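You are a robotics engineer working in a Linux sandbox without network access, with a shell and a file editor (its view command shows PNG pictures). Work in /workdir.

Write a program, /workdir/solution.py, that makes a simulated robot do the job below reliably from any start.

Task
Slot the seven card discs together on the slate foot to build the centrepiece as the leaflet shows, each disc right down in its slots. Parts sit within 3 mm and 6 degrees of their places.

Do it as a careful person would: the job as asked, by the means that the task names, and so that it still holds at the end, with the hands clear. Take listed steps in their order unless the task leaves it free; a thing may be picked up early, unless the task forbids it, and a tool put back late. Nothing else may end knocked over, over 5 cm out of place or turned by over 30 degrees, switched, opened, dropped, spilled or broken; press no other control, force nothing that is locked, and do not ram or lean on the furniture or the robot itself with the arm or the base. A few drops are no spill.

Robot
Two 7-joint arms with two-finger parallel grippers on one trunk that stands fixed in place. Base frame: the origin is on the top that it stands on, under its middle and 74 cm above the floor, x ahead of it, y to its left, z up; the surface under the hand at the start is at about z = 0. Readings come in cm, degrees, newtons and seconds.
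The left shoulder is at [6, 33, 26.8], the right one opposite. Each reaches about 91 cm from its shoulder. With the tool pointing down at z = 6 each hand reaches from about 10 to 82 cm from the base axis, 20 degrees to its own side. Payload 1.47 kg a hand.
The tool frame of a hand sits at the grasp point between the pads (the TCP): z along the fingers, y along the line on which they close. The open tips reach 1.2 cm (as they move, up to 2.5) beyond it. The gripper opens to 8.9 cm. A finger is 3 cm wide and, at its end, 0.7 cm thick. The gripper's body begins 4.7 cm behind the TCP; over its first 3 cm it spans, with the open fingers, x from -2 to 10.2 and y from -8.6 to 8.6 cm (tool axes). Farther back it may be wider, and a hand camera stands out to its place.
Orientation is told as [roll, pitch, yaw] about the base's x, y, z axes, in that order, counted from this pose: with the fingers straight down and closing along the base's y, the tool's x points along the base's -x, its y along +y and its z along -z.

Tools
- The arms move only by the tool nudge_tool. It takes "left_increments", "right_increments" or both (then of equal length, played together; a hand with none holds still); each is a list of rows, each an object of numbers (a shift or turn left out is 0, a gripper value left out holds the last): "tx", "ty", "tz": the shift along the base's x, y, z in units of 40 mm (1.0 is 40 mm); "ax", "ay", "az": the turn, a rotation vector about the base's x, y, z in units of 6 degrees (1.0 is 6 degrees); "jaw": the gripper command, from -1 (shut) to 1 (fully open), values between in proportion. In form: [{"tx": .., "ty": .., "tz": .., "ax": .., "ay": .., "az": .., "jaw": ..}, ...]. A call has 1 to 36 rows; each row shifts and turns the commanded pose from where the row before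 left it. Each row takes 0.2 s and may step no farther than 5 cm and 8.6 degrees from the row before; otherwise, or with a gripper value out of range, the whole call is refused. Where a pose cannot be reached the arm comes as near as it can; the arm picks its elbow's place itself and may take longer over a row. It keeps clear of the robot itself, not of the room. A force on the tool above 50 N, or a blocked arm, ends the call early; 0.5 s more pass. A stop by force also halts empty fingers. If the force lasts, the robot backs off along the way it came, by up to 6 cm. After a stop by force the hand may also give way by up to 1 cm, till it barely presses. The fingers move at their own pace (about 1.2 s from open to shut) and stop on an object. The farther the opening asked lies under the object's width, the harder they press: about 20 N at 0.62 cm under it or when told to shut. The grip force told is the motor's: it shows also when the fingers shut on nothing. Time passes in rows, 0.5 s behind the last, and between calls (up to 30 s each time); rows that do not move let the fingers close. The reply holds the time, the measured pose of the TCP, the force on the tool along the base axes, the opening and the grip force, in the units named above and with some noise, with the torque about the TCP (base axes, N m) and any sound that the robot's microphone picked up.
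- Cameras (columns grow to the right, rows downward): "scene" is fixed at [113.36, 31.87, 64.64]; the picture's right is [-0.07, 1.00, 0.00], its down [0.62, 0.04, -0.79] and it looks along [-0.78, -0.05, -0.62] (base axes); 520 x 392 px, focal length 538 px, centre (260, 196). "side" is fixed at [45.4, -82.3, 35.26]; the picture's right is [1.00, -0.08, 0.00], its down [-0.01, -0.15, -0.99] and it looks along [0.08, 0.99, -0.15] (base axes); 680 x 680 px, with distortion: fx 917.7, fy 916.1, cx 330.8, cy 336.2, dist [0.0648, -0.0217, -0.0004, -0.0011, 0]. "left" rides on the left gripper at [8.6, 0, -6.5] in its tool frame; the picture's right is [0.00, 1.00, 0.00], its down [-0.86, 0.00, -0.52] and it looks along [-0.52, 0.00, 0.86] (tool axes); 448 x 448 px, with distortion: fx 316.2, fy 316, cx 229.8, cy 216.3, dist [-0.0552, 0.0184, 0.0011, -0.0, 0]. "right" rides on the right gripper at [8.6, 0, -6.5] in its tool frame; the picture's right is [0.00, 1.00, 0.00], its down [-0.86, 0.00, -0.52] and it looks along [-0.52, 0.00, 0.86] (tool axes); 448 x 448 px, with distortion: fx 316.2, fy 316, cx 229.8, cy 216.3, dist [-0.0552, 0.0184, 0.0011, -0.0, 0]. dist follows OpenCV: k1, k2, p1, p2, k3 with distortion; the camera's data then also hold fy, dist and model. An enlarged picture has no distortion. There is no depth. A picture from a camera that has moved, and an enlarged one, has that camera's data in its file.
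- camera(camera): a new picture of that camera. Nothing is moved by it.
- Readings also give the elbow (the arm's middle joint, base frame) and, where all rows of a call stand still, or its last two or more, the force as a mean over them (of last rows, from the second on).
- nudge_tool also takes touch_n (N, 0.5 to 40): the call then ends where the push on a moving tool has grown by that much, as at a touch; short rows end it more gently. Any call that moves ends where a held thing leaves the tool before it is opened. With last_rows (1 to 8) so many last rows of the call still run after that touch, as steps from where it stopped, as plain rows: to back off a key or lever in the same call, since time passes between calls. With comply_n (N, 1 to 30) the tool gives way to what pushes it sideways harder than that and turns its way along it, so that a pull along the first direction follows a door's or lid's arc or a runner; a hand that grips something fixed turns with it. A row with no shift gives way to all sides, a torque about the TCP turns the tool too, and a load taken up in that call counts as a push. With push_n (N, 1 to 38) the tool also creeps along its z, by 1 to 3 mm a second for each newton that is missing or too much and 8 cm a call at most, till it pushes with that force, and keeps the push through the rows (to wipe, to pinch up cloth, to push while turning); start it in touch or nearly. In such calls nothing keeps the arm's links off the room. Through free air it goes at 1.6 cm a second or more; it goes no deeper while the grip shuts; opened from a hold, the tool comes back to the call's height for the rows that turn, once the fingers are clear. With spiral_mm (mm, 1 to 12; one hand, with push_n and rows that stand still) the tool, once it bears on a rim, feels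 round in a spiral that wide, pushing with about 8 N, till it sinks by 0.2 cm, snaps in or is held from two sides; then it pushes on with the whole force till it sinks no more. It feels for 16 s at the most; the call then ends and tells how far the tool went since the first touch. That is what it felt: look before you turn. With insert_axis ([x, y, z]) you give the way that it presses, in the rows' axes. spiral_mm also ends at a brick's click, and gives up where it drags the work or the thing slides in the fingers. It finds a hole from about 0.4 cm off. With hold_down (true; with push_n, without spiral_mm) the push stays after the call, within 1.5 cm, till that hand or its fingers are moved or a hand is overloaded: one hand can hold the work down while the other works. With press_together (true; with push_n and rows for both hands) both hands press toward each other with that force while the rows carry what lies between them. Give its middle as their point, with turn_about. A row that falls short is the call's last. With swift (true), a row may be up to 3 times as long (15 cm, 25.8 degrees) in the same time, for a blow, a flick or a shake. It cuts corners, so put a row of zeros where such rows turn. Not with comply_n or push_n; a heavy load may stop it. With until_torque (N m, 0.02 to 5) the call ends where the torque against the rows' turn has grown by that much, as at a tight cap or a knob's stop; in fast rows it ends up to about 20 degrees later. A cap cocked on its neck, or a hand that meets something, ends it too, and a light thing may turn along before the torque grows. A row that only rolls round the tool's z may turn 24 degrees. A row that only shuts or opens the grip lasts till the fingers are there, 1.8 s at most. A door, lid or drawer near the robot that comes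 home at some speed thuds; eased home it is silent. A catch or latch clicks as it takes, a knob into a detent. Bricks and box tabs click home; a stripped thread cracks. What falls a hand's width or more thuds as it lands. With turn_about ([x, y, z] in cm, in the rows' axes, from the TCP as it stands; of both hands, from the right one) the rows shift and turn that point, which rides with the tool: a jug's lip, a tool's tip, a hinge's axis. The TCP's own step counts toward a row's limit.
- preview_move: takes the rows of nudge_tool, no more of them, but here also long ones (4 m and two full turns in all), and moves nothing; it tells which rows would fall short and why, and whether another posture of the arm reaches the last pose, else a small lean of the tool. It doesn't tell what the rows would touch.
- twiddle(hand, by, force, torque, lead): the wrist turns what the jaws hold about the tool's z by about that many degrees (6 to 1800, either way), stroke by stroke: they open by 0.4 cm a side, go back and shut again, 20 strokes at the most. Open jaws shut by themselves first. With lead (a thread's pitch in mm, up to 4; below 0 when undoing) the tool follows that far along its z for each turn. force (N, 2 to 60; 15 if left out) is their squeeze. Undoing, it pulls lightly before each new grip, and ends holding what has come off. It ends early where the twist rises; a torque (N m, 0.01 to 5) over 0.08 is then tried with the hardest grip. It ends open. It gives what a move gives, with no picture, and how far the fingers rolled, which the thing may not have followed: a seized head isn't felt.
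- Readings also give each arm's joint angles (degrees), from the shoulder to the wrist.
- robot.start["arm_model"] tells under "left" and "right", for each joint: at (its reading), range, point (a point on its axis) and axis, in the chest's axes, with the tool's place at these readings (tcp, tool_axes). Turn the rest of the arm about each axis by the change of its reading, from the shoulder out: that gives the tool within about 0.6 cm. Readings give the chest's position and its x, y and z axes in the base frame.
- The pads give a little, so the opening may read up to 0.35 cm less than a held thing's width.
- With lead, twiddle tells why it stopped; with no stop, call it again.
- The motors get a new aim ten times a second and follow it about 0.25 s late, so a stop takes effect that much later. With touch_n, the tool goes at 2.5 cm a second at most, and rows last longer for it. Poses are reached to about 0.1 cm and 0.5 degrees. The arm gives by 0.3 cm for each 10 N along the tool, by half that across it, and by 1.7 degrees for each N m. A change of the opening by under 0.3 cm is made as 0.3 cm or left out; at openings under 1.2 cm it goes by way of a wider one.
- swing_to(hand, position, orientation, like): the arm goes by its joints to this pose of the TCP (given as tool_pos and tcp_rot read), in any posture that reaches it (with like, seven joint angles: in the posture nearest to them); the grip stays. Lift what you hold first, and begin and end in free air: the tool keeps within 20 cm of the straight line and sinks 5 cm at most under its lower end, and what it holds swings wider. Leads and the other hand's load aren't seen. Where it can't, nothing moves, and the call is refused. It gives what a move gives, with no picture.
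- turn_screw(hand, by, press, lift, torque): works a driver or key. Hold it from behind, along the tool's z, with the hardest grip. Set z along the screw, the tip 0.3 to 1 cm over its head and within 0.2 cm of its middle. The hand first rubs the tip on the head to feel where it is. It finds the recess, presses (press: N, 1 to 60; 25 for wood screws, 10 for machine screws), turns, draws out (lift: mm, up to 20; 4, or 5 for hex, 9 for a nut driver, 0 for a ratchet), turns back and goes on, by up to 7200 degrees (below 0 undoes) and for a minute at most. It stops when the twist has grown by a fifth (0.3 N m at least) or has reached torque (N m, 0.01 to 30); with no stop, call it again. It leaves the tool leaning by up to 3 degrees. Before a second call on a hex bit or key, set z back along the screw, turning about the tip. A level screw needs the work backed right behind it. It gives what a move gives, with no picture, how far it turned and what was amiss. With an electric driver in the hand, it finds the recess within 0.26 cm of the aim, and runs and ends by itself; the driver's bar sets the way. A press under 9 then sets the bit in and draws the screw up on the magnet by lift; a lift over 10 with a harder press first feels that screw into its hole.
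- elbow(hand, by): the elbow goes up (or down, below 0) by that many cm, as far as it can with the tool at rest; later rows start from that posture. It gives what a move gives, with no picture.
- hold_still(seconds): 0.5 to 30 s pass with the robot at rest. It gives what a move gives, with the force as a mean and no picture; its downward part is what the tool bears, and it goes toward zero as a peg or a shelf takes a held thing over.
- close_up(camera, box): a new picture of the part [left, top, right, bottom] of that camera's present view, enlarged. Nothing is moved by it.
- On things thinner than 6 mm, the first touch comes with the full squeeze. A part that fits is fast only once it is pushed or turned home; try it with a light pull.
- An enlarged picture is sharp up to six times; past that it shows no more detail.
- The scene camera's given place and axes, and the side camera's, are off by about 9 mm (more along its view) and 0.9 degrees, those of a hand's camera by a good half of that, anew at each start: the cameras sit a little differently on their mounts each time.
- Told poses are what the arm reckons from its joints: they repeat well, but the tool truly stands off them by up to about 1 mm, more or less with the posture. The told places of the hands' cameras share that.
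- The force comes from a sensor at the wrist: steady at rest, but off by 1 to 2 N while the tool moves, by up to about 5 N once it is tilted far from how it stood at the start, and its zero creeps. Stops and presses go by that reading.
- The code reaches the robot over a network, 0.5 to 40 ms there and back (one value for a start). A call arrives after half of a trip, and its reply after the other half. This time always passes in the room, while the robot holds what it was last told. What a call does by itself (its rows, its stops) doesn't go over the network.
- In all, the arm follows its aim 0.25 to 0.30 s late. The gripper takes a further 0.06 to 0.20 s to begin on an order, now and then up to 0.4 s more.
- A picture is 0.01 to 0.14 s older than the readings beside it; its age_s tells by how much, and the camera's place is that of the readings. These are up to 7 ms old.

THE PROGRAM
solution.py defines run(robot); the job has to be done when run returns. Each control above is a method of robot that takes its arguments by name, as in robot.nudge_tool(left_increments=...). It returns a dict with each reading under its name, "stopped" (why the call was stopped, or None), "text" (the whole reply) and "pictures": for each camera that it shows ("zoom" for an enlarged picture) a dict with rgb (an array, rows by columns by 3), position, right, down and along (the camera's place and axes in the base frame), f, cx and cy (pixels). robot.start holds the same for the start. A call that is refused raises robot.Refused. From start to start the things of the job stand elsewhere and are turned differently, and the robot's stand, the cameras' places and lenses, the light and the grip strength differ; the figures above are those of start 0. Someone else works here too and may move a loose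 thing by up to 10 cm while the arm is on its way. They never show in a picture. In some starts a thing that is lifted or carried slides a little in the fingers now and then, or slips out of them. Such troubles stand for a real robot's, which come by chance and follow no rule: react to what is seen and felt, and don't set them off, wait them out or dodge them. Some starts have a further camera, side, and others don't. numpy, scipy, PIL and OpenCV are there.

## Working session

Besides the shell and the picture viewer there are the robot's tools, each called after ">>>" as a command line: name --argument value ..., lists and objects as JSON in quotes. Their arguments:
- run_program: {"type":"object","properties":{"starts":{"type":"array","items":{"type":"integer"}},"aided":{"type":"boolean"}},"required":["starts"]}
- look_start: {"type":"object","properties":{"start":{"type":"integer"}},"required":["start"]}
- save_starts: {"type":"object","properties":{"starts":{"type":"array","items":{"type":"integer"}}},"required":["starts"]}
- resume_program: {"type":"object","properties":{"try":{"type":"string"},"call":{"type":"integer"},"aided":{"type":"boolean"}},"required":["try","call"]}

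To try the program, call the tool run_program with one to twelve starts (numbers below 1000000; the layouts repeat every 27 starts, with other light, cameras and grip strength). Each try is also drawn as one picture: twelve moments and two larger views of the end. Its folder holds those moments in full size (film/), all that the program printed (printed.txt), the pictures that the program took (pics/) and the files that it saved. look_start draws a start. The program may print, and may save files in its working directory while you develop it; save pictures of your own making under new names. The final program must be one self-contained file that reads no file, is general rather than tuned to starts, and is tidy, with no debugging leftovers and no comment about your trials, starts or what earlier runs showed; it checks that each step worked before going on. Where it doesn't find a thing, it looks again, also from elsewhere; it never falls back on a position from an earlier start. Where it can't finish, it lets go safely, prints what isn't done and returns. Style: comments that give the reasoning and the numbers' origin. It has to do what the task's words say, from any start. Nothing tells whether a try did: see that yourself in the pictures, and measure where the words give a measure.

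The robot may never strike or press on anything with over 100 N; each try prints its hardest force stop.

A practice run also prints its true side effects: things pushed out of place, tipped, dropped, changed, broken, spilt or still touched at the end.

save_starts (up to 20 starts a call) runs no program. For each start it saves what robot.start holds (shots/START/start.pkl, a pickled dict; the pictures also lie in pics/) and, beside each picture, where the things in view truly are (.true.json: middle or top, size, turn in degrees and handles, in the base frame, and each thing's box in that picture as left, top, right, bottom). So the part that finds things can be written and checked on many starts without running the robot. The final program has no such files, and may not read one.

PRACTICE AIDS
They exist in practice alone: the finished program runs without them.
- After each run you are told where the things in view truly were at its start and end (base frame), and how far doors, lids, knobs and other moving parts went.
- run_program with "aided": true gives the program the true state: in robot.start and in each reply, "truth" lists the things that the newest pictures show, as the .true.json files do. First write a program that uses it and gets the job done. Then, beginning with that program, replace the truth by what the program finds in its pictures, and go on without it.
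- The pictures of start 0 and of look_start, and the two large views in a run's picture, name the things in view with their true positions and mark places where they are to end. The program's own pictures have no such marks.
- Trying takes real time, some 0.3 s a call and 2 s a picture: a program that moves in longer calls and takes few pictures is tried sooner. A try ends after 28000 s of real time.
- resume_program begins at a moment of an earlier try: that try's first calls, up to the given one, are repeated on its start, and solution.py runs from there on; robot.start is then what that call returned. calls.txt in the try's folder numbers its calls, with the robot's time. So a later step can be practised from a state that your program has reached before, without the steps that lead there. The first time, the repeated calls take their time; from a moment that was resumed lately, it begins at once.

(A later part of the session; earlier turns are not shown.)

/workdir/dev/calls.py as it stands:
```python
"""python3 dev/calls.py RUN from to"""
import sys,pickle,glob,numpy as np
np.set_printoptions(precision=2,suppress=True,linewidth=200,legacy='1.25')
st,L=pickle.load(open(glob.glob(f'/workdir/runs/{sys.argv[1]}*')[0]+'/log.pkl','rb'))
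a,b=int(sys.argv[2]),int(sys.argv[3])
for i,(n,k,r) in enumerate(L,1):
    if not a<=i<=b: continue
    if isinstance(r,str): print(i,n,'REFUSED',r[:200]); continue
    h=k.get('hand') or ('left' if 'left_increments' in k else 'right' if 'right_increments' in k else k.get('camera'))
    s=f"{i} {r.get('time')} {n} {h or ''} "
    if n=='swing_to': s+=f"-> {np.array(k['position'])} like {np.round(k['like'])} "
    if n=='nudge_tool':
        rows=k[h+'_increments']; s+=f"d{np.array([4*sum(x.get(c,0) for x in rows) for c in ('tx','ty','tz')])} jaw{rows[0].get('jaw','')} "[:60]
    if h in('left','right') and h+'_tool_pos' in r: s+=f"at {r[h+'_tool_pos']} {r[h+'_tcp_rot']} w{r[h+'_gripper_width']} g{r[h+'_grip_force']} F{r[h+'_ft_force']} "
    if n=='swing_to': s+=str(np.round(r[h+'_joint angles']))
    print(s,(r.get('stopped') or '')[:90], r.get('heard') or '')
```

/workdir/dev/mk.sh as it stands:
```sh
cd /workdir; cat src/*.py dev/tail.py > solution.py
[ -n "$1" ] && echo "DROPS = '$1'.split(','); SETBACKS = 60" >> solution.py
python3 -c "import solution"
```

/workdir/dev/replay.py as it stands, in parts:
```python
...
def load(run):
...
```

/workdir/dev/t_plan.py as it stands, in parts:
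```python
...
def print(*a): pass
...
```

```bash
cd /workdir && for c in 785 856 957 1268 1422 1753 1775 2154; do python3 dev/calls.py 031_start13 $c $c | cut -c1-200; done; python3 - <<'EOF'
import pickle
st,L=pickle.load(open('/workdir/runs/031_start13/log.pkl','rb'))
for c in st['pictures']: print(c, st['pictures'][c]['position'])
seen={}
for n,k,r in L:
    if not isinstance(r,str):
        for t in (r.get('truth') or []) if isinstance(r.get('truth'),list) else (r.get('truth') or {}).get('things',[]):
            if 'window' in t['name'] or t['name'] not in ('slotted disc','disc rack','leaflet','slate foot'): seen[t['name']]=t
for t in seen.values(): print(t)
EOF
```

```text
785 1250.5 swing_to right -> [ 43.5  -55.39  38.  ] like [-32.  -7.   1. 100.   0.  87.  89.] at [41.28, -53.96, 39.11] [0.7, 0.5, 65.5] w1.72 g0.0 F[-4.7, -0.3, 0.7] [-31. -11.   1. 102.  -0.  90.  8
856 1360.3 swing_to right -> [28.14  4.7  38.  ] like [ 13. -10.  41. 100.   7.  88.  42.] at [38.64, -48.59, 42.09] [-2.4, 1.9, 148.3] w1.77 g0.1 F[0.8, 0.9, 0.2] [-28. -22.   1. 107.   3.  92.   4.]
957 1529.4 swing_to right -> [ 37.39 -58.59  38.  ] like [-15. -14. -21. 106.  -5.  88.  70.] at [49.44, -44.61, 38.97] [0.8, 2.8, 93.0] w1.77 g0.1 F[1.0, 7.7, -1.1] [ -3.  -4. -10.  95.  -4.  89.  74
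1268 2083.2 swing_to right -> [ 43.46 -55.64  38.  ] like [-30.  -7.  -1. 100.  -0.  87.  86.] at [41.44, -53.39, 39.41] [0.0, -0.2, 69.2] w1.28 g0.1 F[-5.2, 2.1, 2.7] [-26. -12.  -3. 102.  -0.  90.  
1422 2328.0 swing_to right -> [ 43.43 -57.4   38.  ] like [-32.  -5.  -1.  98.  -0.  87.  64.] at [41.36, -52.7, 39.76] [0.4, -0.1, 93.9] w1.36 g0.1 F[-0.3, 1.0, -0.5] [-26. -12.  -2. 102.  -1.  91.  
1753 2883.9 swing_to right -> [  4.3  -68.96  46.  ] like [148.  26. 139.  95. -17. 105. -54.] at [-5.96, -55.71, 40.19] [-3.4, 0.4, 89.8] w1.36 g0.0 F[0.1, -0.6, 0.1] [116.  50. 151. 120. -19. 104.  
1775 2919.8 swing_to right -> [ 18.41 -75.6   40.51] like [-135.   -5.   60.   90.    0.   95.    0.] at [36.91, -47.59, 42.11] [1.9, -28.9, 158.7] w1.36 g0.0 F[-0.7, -3.0, -1.0] [-89.   5.  70.  82. 
2154 3541.5 swing_to right -> [ 37.89 -59.59  38.  ] like [-41. -11.   1. 104.   0.  87.  65.] at [34.13, -55.72, 40.2] [1.3, 0.8, 82.5] w1.36 g0.1 F[0.2, -1.1, 0.3] [-37. -20.  -1. 108.  -2.  93.  60
scene [42.3  93.2  76.15]
right [ 29.37 -41.45  39.89]
left [37.02 -7.7  32.03]
side [ -2.83  -0.28 100.21]
{'name': 'window handle', 'centre': [-19.4, -57.9, 28.7], 'handles': [[-19.4, -57.1, 24.8]], 'moves': 'turns', 'axis': [0.0, 1.0, 0.0], 'pivot': [-19.4, -61.3, 32.8], 'now': 0.0, 'shut_open': [0.0, 90.0]}
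{'name': 'guide ring', 'centre': [41.0, 83.5, 1.5], 'size': [14.8, 9.0, 0.6], 'yaw': -90.0, 'tilt': 0, 'foot_top_z': [1.2, 1.8]}
{'name': 'ring rest', 'centre': [41.0, 83.5, 0.6], 'size': [6.0, 10.0, 1.2], 'yaw': -90.0, 'tilt': 0, 'foot_top_z': [0.0, 1.2]}
{'name': 'window sash', 'centre': [-44.2, -65.4, 62.5], 'handles': [[-27.4, -57.1, 32.8]], 'moves': 'turns', 'axis': [0.0, 0.0, 1.0], 'pivot': [-73.2, -61.3, 62.5], 'now': 0.0, 'shut_open': [0.0, 80.0]}
```

```bash
cd /workdir; sh dev/mk.sh; wc -l src/*.py; ls; ls dev
```

```text
    99 src/a_head.py
   270 src/b_shapes.py
   127 src/c_arm.py
   200 src/d_fit.py
   171 src/e_plan.py
   296 src/f_body.py
   232 src/g_find.py
   110 src/h_measure.py
   172 src/i_holds.py
   695 src/j_job.py
  2372 total
dev
old
pics
runs
shots
solution.py
src
start0
view
aid.py
bot1.py
calls.py
ck.py
common.py
ds1.py
ed.py
exp_sil.py
held.pkl
k0.py
kin.py
lay.py
lib0.py
ls.py
mk.sh
mont.py
replay.py
rp.py
slips.py
sm.sh
solution_022.py
solution_026.py
solution_030.py
src_020
src_022
src_026
src_028
t1.py
t10.py
t11.py
t12.py
t13.py
t14.py
t15.py
t16.py
t2.py
t3.py
t4.py
t5.py
t6.py
t7.py
t8.py
t9.py
t_cal.py
t_carve.py
t_carve2.py
t_contact.py
t_contact2.py
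t_edge.py
t_elbow.py
t_gap.py
t_inplane.py
t_jam.py
t_links.py
t_mosaic.py
t_over.py
t_plan.py
t_wall.py
tail.py
tr.py
world.py
x1.py
x2.py
x3.py
x_jam.py
```

```bash
cd /workdir; cat src/a_head.py src/b_shapes.py src/c_arm.py
```

```text
"""Build the slotted-disc centrepiece on its slate foot.

Lengths are in cm, angles in degrees, poses are 4x4 matrices in the robot's base frame.
"""
import contextlib
import heapq
import itertools
import math
from collections import namedtuple

import cv2
import numpy as np
from scipy.optimize import least_squares, linear_sum_assignment
from scipy.spatial import ConvexHull, HalfspaceIntersection
from scipy.spatial.distance import cdist
from scipy.spatial.transform import Rotation

HANDS = ("left", "right")
RANDOM = np.random.default_rng(0)


class Trouble(Exception):
    """A step that did not work out."""


class NoWay(Trouble):
    """An arm cannot get to where it is wanted."""


class Bump(Trouble):
    """An arm has met something where the way should have been clear."""


class Missing(Trouble):
    """A thing is not where it was last seen."""

    def __init__(self, thing):
        super().__init__(f"the {thing.name} is not where it was")
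        self.thing = thing


class Astray(Trouble):
    """A disc is neither in its rack, nor in the fingers, nor in its seat."""

    def __init__(self, disc, near, how):
        super().__init__(f"a {disc.colour} disc {how}")
        self.disc, self.near = disc, near


# ---------------------------------------------------------------- poses

def pose(x=0.0, y=0.0, z=0.0, yaw=0.0, spin=0.0, lean=0.0):
    """A shift, then turns about z (yaw), the new x (lean) and the new y (spin)."""
    T = np.eye(4)
    T[:3, :3] = Rotation.from_euler("ZXY", [yaw, lean, spin], degrees=True).as_matrix()
    T[:3, 3] = x, y, z
    return T


def angles(T):
    """The yaw, spin and lean of a pose."""
    yaw, lean, spin = Rotation.from_matrix(T[:3, :3]).as_euler("ZXY", degrees=True)
    return yaw, spin, lean


def twist(v):
    """The pose for a shift v[:3] and a rotation vector v[3:]."""
    T = np.eye(4)
    T[:3, :3] = cv2.Rodrigues(np.radians(np.asarray(v[3:], float)))[0]
    T[:3, 3] = v[:3]
    return T


def rotvec(R):
    return Rotation.from_matrix(R[:3, :3]).as_rotvec(degrees=True)


def apart(A, B):
    """By how many degrees two poses are turned against each other."""
    return np.linalg.norm(rotvec(A @ inv(B)))


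def inv(T):
    return np.linalg.inv(T)


def carry(T, points):
    return np.asarray(points, float) @ T[:3, :3].T + T[:3, 3]


def unit(v):
    return v / np.maximum(np.linalg.norm(v, axis=-1, keepdims=True), 1e-12)


def wrap(angle, period=360.0):
    return (angle + period / 2) % period - period / 2


DOWN = np.diag([-1.0, 1.0, -1.0, 1.0])      # the tool's axes at roll = pitch = yaw = 0


# ---------------------------------------------------------------- the parts' shapes

# Sizes of the kit, measured in enlarged pictures.
RADIUS, THICK = 3.5, 0.25       # a disc; the foot's two brass fins are halves of one
HALF_SPAN = 2.0                 # a slot's distance from the disc's upright middle line
ROOTS = {HALF_SPAN: 1.8, 0.0: 2.2}      # how far from the disc's level middle line a slot ends, by its place
SLOT_HALF = 0.15
FLARE_HALF, FLARE_DEPTH = 0.30, 0.33
FOOT_RADIUS, FOOT_TOP = 6.0, 2.0
RACK_WIDTH, RACK_TOP, RACK_PITCH, RACK_END = 7.0, 1.6, 5.5, 2.0
RACK_DISC_Z = 4.2               # height of a disc's middle while it stands in a rack


class Plate:
    """An outline in the x-z plane, anticlockwise, made thick along y."""

    def __init__(self, outline, thick, spacing=0.12):
        self.half = thick / 2
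        a = np.array(outline, float)
        step = np.roll(a, -1, 0) - a
        ahead = np.insert(unit(step), 1, 0, axis=1)
        across = np.array([0.0, 1.0, 0.0])
        outward = np.cross(across, ahead)
        edges = []              # point, direction, the two faces that meet there, whether they form a corner
        for i, (x, z) in enumerate(a):
            count = max(1, round(math.hypot(*step[i]) / spacing))
            for s, side in itertools.product((np.arange(count) + 0.5) / count, (-1, 1)):
                point = x + s * step[i, 0], side * self.half, z + s * step[i, 1]
                edges.append((point, ahead[i], side * across, outward[i], True))
            count = max(2, round(thick / spacing))
            for s in (np.arange(count) + 1.0) / (count + 1) - 0.5:
                edges.append(((x, s * thick, z), across, outward[i - 1], outward[i], outward[i - 1] @ outward[i] < 0.9))
        self.points, self.directions, self.face_a, self.face_b, self.sharp = (np.array(e) for e in zip(*edges))
        self.low, self.high = np.insert(a.min(0), 1, -self.half), np.insert(a.max(0), 1, self.half)
        self.cell = np.ptp(a, axis=0).max() / 700
        self.solid = np.zeros((702, 702), np.uint8)
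        cv2.fillPoly(self.solid, [np.rint((a - a.min(0)) / self.cell).astype(np.int32)], 1)
        self.solid = cv2.erode(self.solid, np.ones((3, 3)))

    def hides(self, eye, points):
        """Which points lie behind this plate as seen from the eye (all in the plate's frame)."""
        ray = points - eye
        ray[np.abs(ray) < 1e-9] = 1e-9
        ends = (self.low + 0.005 - eye) / ray, (self.high - 0.005 - eye) / ray
        enter = np.maximum(np.minimum(*ends).max(1), 0)
        leave = np.minimum(np.maximum(*ends).min(1), 1 - 0.03 / np.linalg.norm(ray, axis=1))
        hidden = enter < leave
        t = np.linspace(enter[hidden], leave[hidden], 9)
        at = np.rint((eye + t[..., None] * ray[hidden] - self.low) / self.cell).astype(int)
        hidden[hidden] = self.solid[at[..., 2], at[..., 0]].any(0)
        return hidden

    def showing(self, eye):
        """Which edge points lie on an outline or on a corner that faces the eye."""
        a, b = (np.sum((eye - self.points) * face, 1) > 0 for face in (self.face_a, self.face_b))
        return (a != b) | (a & self.sharp)


def rim(x):
    """Height of a disc's rim above its middle at x."""
    return math.sqrt(RADIUS ** 2 - x * x)


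def half_outline(slots):
    """The upper half of a disc, from right to left, with a flared slot at each x in slots."""
    def arc(x0, x1):
        a0, a1 = math.acos(x0 / RADIUS), math.acos(x1 / RADIUS)
        return [(RADIUS * math.cos(a), RADIUS * math.sin(a)) for a in np.linspace(a0, a1, 2 + int((a1 - a0) / 0.04))]

    points, start = [], RADIUS
    for x in sorted(slots, reverse=True):
        neck = rim(x) - FLARE_DEPTH
        walls = []
        for side in (1, -1):
            wall = [(x + side * SLOT_HALF, ROOTS[abs(x)]), (x + side * SLOT_HALF, neck)]
            # The flare widens until it meets the rim, or else goes on straight up to it.
            flare = np.linspace(wall[1], (x + side * FLARE_HALF, rim(x)), 60)
            end_x, end_z = flare[np.hypot(*flare.T) < RADIUS][-1]
            if rim(end_x) - end_z > 0.02:
                wall.append((end_x, end_z))
            walls.append(wall + [(end_x, rim(end_x))])
        points += arc(start, walls[0][-1][0])[:-1] + walls[0][::-1] + walls[1][:-1]
        start = walls[1][-1][0]
    return points + arc(start, -RADIUS)


def disc_plate(top_slots):
    lower = [(-x, -z) for x, z in half_outline((-HALF_SPAN, HALF_SPAN))]
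    return Plate(half_outline(top_slots)[:-1] + lower[:-1], THICK)


def box_plate(x0, x1, z0, z1, thick, spacing=0.3):
    return Plate([(x0, z0), (x1, z0), (x1, z1), (x0, z1)], thick, spacing)


def round_plate(radius, thick, spacing):
    a = np.linspace(0, 2 * math.pi, round(2 * math.pi * radius / spacing), endpoint=False)
    return Plate(radius * np.c_[np.cos(a), np.sin(a)], thick, spacing)


PAIR = (-HALF_SPAN, HALF_SPAN)
DISC = {"pink": disc_plate(PAIR), "grey": disc_plate(PAIR), "green": disc_plate((0.0,)), "gold": disc_plate(())}
FIN = Plate(half_outline(PAIR), THICK)
BLANK = round_plate(RADIUS, THICK, 0.14)        # a disc without slots, for when its spin is not known
SLATE = round_plate(FOOT_RADIUS, FOOT_TOP, 0.6)

LEVELS = ("pink", "pink", "grey", "grey", "green", "green", "gold")      # the leaflet's order
LEAFLET_WIDTH, LEAFLET_TOP = 42.0, 26.5
LEAFLET_FRONT, LEAFLET_RIDGE, LEAFLET_BACK = -9.65, 3.75, 9.65          # along its y; it faces -y


def seats():
    """Where the discs belong, in the foot's frame: each level across the last, root on root."""
    found, z = [], FOOT_TOP
    for level in range(3):
        z += 2 * ROOTS[HALF_SPAN]
        found += [pose(z=z, yaw=90 * (level + 1)) @ pose(y=side) for side in PAIR]
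    return found + [pose(z=z + ROOTS[0] + ROOTS[HALF_SPAN])]


def symmetries(colour):
    """The turns that leave a disc as it was; pink and grey ones are slotted alike above and below."""
    flips = [pose(), pose(yaw=180)]
    return flips + [flip @ pose(spin=180) for flip in flips if colour in ("pink", "grey")]


# A solid is a pose with half sizes: three for a box, or radius and half thickness for a cylinder along y.
DISC_SOLID = (RADIUS, THICK / 2)


def distance(points, solids):
    """How far points lie from the nearest solid; below 0 inside one."""
    found = np.full(points.shape[:-1], np.inf)
    for T, half in solids:
        offsets = np.abs((points - T[:3, 3]) @ T[:3, :3])
        if len(half) == 2:
            offsets = np.stack([np.hypot(offsets[..., 0], offsets[..., 2]), offsets[..., 1]], axis=-1)
        beyond = offsets - half
        found = np.minimum(found, np.linalg.norm(np.maximum(beyond, 0), axis=-1) + np.minimum(beyond.max(-1), 0))
    return found


def ring(radius, count, y=0.0):
    """Points on a circle about y."""
    a = np.arange(count) * 2 * math.pi / count
    return np.c_[radius * np.sin(a), np.full(count, y), radius * np.cos(a)]


def corners(solids):
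    """Points that span the solids."""
    signs = np.array(list(itertools.product((-1, 1), repeat=3)))
    return np.vstack([carry(T, signs * half if len(half) == 3 else np.vstack([ring(half[0], 20, y) for y in (-half[1], half[1])]))
                      for T, half in solids])


class Part:
    """A plate that belongs to a thing."""

    def __init__(self, plate, place, colour=None):
        self.plate, self.place, self.colour = plate, place, colour


class Thing:
    """Something that stands on the table; T is its pose, or None while that is not known."""

    def __init__(self, name, parts, bodies=(), screens=()):
        self.name, self.parts, self.T = name, parts, None
        self.bodies = bodies        # (place, half sizes, paint) of the solids that are no discs
        self.screens = screens      # parts that hide others, but whose own edges are too faint to go by

    def laid_out(self, T=None):
        return [(part.plate, (self.T if T is None else T) @ part.place) for part in self.parts]

    def plates(self, without=None):
        return [(part.plate, self.T @ part.place) for part in (*self.parts, *self.screens) if part is not without]

    def discs(self):
        return [part for part in self.parts if part.colour]

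    def painted_solids(self, T=None, without=None):
        own = [*self.bodies, *((disc.place, DISC_SOLID, disc.colour) for disc in self.discs() if disc is not without)]
        return [((self.T if T is None else T) @ place, half, paint) for place, half, paint in own]

    def solids(self, T=None, without=None):
        return [solid[:2] for solid in self.painted_solids(T, without)]

    def outline(self):
        """Boxes round the parts whose edges are fitted."""
        return [(T @ pose(*(plate.high + plate.low) / 2), (plate.high - plate.low) / 2) for plate, T in self.laid_out()]

    def top(self):
        return corners(self.solids())[:, 2].max()

    def ledges(self):
        """Poses along its low edges that a disc can lean on, with x pointing outwards."""
        return []


class Tower(Thing):
    """The foot and the discs that are on it so far."""

    least_support = 0.55        # the share of its edges that a picture has to show if it is there

    def __init__(self):
        fins = [Part(FIN, pose(y=side, z=FOOT_TOP)) for side in PAIR]
        slate = Part(SLATE, pose(z=FOOT_TOP / 2, lean=90))
        bodies = [(fin.place, DISC_SOLID, "brass") for fin in fins] + [(slate.place, (FOOT_RADIUS, FOOT_TOP / 2), "slate")]
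        super().__init__("foot", fins, bodies, [slate])

    def ledges(self):
        return [self.T @ pose(yaw=yaw) @ pose(FOOT_RADIUS, 0, FOOT_TOP) for yaw in range(0, 360, 20)]

    def free_seats(self):
        """The empty seats of the lowest level that has any."""
        empty = [seat for seat in seats() if all(np.linalg.norm((seat - part.place)[:3, 3]) > 1 for part in self.parts)]
        return [seat for seat in empty if seat[2, 3] < empty[0][2, 3] + 1]

    def bearers(self, seat):
        """The two parts that a seat rests on."""
        return [part for part in self.parts if part.place[2, 3] < seat[2, 3] - 1][-2:]


class Rack(Thing):
    """A board with a row of grooves, along its y, for the discs."""

    least_support = 0.4         # the board's own edges are faint

    def __init__(self, count):
        self.length = RACK_PITCH * (count - 1) + 2 * RACK_END
        board = Part(box_plate(-RACK_WIDTH / 2, RACK_WIDTH / 2, 0, RACK_TOP, self.length), pose())
        # Until their colours are known the discs are taken as plain ones.
        discs = [Part(DISC["gold"], pose(y=RACK_PITCH * (i - (count - 1) / 2), z=RACK_DISC_Z), "gold") for i in range(count)]
        super().__init__(f"rack for {count}", [board] + discs,
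                         [(pose(z=RACK_TOP / 2), (RACK_WIDTH / 2, self.length / 2, RACK_TOP / 2), "wood")])

    def ledges(self):
        span = self.length / 2 - RACK_END - RACK_PITCH / 2
        half = [pose(RACK_WIDTH / 2, y, RACK_TOP) for y in np.arange(-span, span + 1, RACK_PITCH / 2)]
        half.append(pose(0, self.length / 2, RACK_TOP, 90))
        return [self.T @ pose(yaw=yaw) @ ledge for yaw in (0, 180) for ledge in half]


class Leaflet(Thing):
    """A card folded like a tent."""

    def __init__(self):
        side = [(LEAFLET_FRONT, 0), (LEAFLET_BACK, 0), (LEAFLET_RIDGE, LEAFLET_TOP)]
        # Two panels, each taken 2 cm thicker and larger than it is, as its place is only known roughly.
        panels = [(pose(y=(foot + LEAFLET_RIDGE) / 2, z=LEAFLET_TOP / 2,
                        lean=math.degrees(math.atan2(foot - LEAFLET_RIDGE, LEAFLET_TOP))),
                   (LEAFLET_WIDTH / 2 + 1, 1, math.hypot(foot - LEAFLET_RIDGE, LEAFLET_TOP) / 2 + 1), "paper")
                  for foot in (LEAFLET_FRONT, LEAFLET_BACK)]
        super().__init__("leaflet", [Part(Plate(side, LEAFLET_WIDTH, 1.0), pose(yaw=90))], panels)


class Stray(Thing):
    """A disc that has got loose; it may lie, lean or stand anyhow."""

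    def __init__(self, disc, near, T=None):
        disc.place = pose()
        super().__init__(f"loose {disc.colour} disc", [disc])
        self.near, self.T = near, T     # near: where it was last known to be


def seated(disc, offset):
    """Whether a disc's pose in a seat's frame is within the task's 3 mm and 6 degrees, less what pictures may be off."""
    turned = min(apart(offset, same) for same in symmetries(disc.colour))
    return np.linalg.norm(offset[:3, 3]) < 0.25 and turned < 5


# ---------------------------------------------------------------- the arms' geometry

def balls(a, b, radius, count):
    """Spheres (x, y, z, radius) strung from a to b."""
    return [(*p, radius) for p in np.linspace(a, b, count)]


# Points on the seven joint axes and the TCP, from the shoulder, with all joints at zero
# (robot.start["arm_model"] turned back to zero).  Joints 1, 3, 5, 7 then turn about z and
# the others about y; the left arm is the right one's mirror image.
JOINTS = np.array([[0, 0, 0], [0, 0, 0], [0, 0, 29.3], [5.25, 0, 29.3],
                   [-2.5, 0, 63.55], [-2.5, 0, 63.55], [-10.1, 0, 73.25]])
TCP_AT_ZERO = pose(-10.1, 0, 88.24, yaw=180)
# Spheres that cover the column and links 1 to 6 in that posture, sized from the arm's outlines in pictures.
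LINK_BALLS = [balls((0, 0, -20), (0, 0, -11), 5.0, 3) + [(0, 0, -26.8, 7.0), (-6.5, 0, -23.5, 3.0)],
              [(0, 0, -6.5, 5.2), (0, -2.3, 0, 5.4)],
              balls((0, 7.5, 0), (0, 7.5, 11.3), 5.4, 3) + balls((0, 0, 10), (0, 0, 18), 5.0, 2),
              [(0, 1, 26, 5.0), (5.25, 2.3, 29.3, 5.2)],
              balls((5.25, -6.6, 29.3), (-2.5, -6.6, 37.5), 5.0, 3) + [(-2.5, -5, 44, 4.8)] + balls((-2.5, 0, 40), (-2.5, 0, 47), 4.8, 2),
              [(-2.5, -2.5, 52, 4.3), (-2.5, -5, 57.5, 4.0), (-2.5, -4.8, 63.5, 4.4)],
              balls((-2.5, 0.7, 63.5), (-10.1, 0.7, 63.5), 4.5, 2) + [(-10.1, 0, 69, 4.3)]]
# The same in the tool's frame: gripper body, camera and its stalk, and the box opposite.
PALM_BALLS = (balls((0, -2, -9), (0, 2, -9), 3.8, 2) + [(0, 0, -14, 4.5)]
              + [(9.7, 0, -7.6, 2.3), (6, 0, -10.5, 1.5), (-4.7, 0, -11, 2.5)])
LOAD_BALL = (0, 0, 3.0, 4.2)      # the fingers and a disc, even one that has slid down by 1
# The trunk between the arms, in the base frame: socket, bracket and the mast leaning back.
TRUNK_BALLS = np.array([(0, 0, 3, 5), (0, 0, 8, 4.5), (5.3, 0, 11.3, 2.8), (-5, 0, 12, 4.5)]
                       + balls((-1, 0, 14), (-16, 0, 80), 2.5, 14))
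FULL_OPENING = 8.9


def tip_reach(opening):
    """How far the fingertips lie beyond the TCP: on their 5.5 cm links they go from 1.2 (open) to 2.5."""
    return 1.2 + math.sqrt(5.5 ** 2 - (3.55 - (FULL_OPENING - opening) / 2) ** 2) - 4.2


def hand_balls(opening):
    """Spheres that cover a hand closely, for work between the discs: tips, pads, finger roots, links and palm."""
    tip, pad = tip_reach(opening), opening / 2
    finger = [(x, pad + radius, tip - back, radius)
              for radius, backs, count in ((0.4, (0.4, 1.0), 5), (0.85, (1.9, 2.8), 3), (1.4, (4.4,), 2))
              for back in backs for x in np.linspace(-1, 1, count) * max(1.55 - radius, 0.5)]
    finger += balls((0, pad + 2.4, tip - 6.1), (0, 3.5, -9), 2.0, 3)[:2]
    return np.array(finger + [(x, -y, z, radius) for x, y, z, radius in finger] + PALM_BALLS)


def turn(axis, degrees):
    """Rotation matrices about x, y or z (axis 0, 1, 2) for an array of angles."""
    K = np.cross(np.eye(3), np.eye(3)[axis])
    a = np.radians(degrees)[..., None, None]
    return np.eye(3) + np.sin(a) * K + (1 - np.cos(a)) * (K @ K)


class Arm:
    """Forward and inverse kinematics of one arm, for many postures at once."""

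    def __init__(self, model, chest):
        self.low, self.high = np.array(model["range"]).T
        self.shoulder = np.add(chest, model["point"][0])
        self.mirror = np.sign(model["axis"][0][2])
        self.signs = np.where(np.arange(7) % 2, 1.0, self.mirror)
        self.cover(FULL_OPENING)

    def cover(self, opening):
        """Lay out the spheres for this opening; the last one takes in the fingers and a disc in them."""
        knuckle = opening / 2 + 2.6
        links = LINK_BALLS + [PALM_BALLS + balls((0, -knuckle, -4.7), (0, knuckle, -4.7), 2.2, 2) + [LOAD_BALL]]
        self.link = np.array([i for i, link in enumerate(links) for _ in link])
        self.local = np.array([(x, y * self.mirror, z, 1) for link in links for x, y, z, _ in link])
        self.radii = np.array([ball[3] for link in links for ball in link])

    def frames(self, q):
        """Poses of the column, links 1 to 6 and the tool: (postures, 8, 4, 4)."""
        q = np.atleast_2d(q) * self.signs
        T = np.tile(pose(*self.shoulder), (len(q), 8, 1, 1))
        for i in range(7):
            step = np.tile(np.eye(4), (len(q), 1, 1))
            step[:, :3, :3] = turn(1 if i % 2 else 2, q[:, i])
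            step[:, :3, 3] = JOINTS[i] - step[:, :3, :3] @ JOINTS[i]
            T[:, i + 1] = T[:, i] @ step
        T[:, 7] = T[:, 7] @ TCP_AT_ZERO
        return T

    def tool(self, q):
        return self.frames(q)[0, 7]

    def centres(self, q):
        """Where the covering spheres are: (postures, spheres, 3)."""
        return np.einsum("nsij,sj->nsi", self.frames(q)[:, self.link, :3], self.local)

    def postures(self, T):
        """All postures that put the tool at T, with joint 7 as the free parameter."""
        q7 = np.arange(-170.0, 170.0, 0.5)
        R6 = (T @ inv(TCP_AT_ZERO))[:3, :3] @ turn(2, -q7)
        wrist = T[:3, 3] - self.shoulder - R6 @ (TCP_AT_ZERO[:3, 3] - JOINTS[4])
        upper, fore = JOINTS[3], JOINTS[4] - JOINTS[3]
        with np.errstate(invalid="ignore"):
            # The wrist's distance from the shoulder fixes the elbow's bend.
            cos = (np.sum(wrist ** 2, 1) - upper @ upper - fore @ fore) / (2 * math.hypot(*upper) * math.hypot(*fore))
            q4 = np.degrees(np.arccos(cos) + math.atan2(upper[0], upper[2]) - math.atan2(fore[0], fore[2]))
            # The line from shoulder to wrist, seen from link 4 and from link 6, gives joints 5 and 6.
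            v = turn(1, -q4) @ upper + fore
            w = np.einsum("nji,nj->ni", R6, wrist)
            bend = np.degrees(np.arcsin(-w[:, 1] / v[:, 0]))
        found = []
        for q5 in (bend, wrap(180 - bend)):
            q6 = wrap(np.degrees(np.arctan2(np.cos(np.radians(q5)) * v[:, 0], v[:, 2]) - np.arctan2(w[:, 0], w[:, 2])))
            R3 = R6 @ turn(1, -q6) @ turn(2, -q5) @ turn(1, -q4)
            for s in (1, -1):
                q1 = np.degrees(np.arctan2(s * R3[:, 1, 2], s * R3[:, 0, 2]))
                q2 = s * np.degrees(np.arccos(np.clip(R3[:, 2, 2], -1, 1)))
                q3 = np.degrees(np.arctan2(s * R3[:, 2, 1], -s * R3[:, 2, 0]))
                found.append(np.c_[q1, q2, q3, q4, q5, q6, q7] * self.signs)
        q = np.vstack(found)
        return q[np.all((q > self.low + 3) & (q < self.high - 3), axis=1)]

    def strain(self, q):
        """How awkward postures are: twisted out of the upright plane, stretched, or near a joint's stop.

        A hand that is folded back meets the forearm from about -50 degrees of joint 6 on.
        """
        twisted = np.abs(q[:, 2]) / 15 + np.abs(wrap(q[:, 4], 180)) / 15 + 3 * (np.abs(q[:, 4]) > 90)
        stretched = np.maximum(50 - q[:, 3], 0) ** 2 / 150 + np.maximum(-15 - q[:, 5], 0) ** 2 / 15
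        cramped = np.sum(np.maximum(30 - np.minimum(q - self.low, self.high - q), 0) ** 2, 1) / 150
        return twisted + stretched + cramped + np.maximum(np.abs(q[:, 6]) - 90, 0) ** 2 / 1000
```

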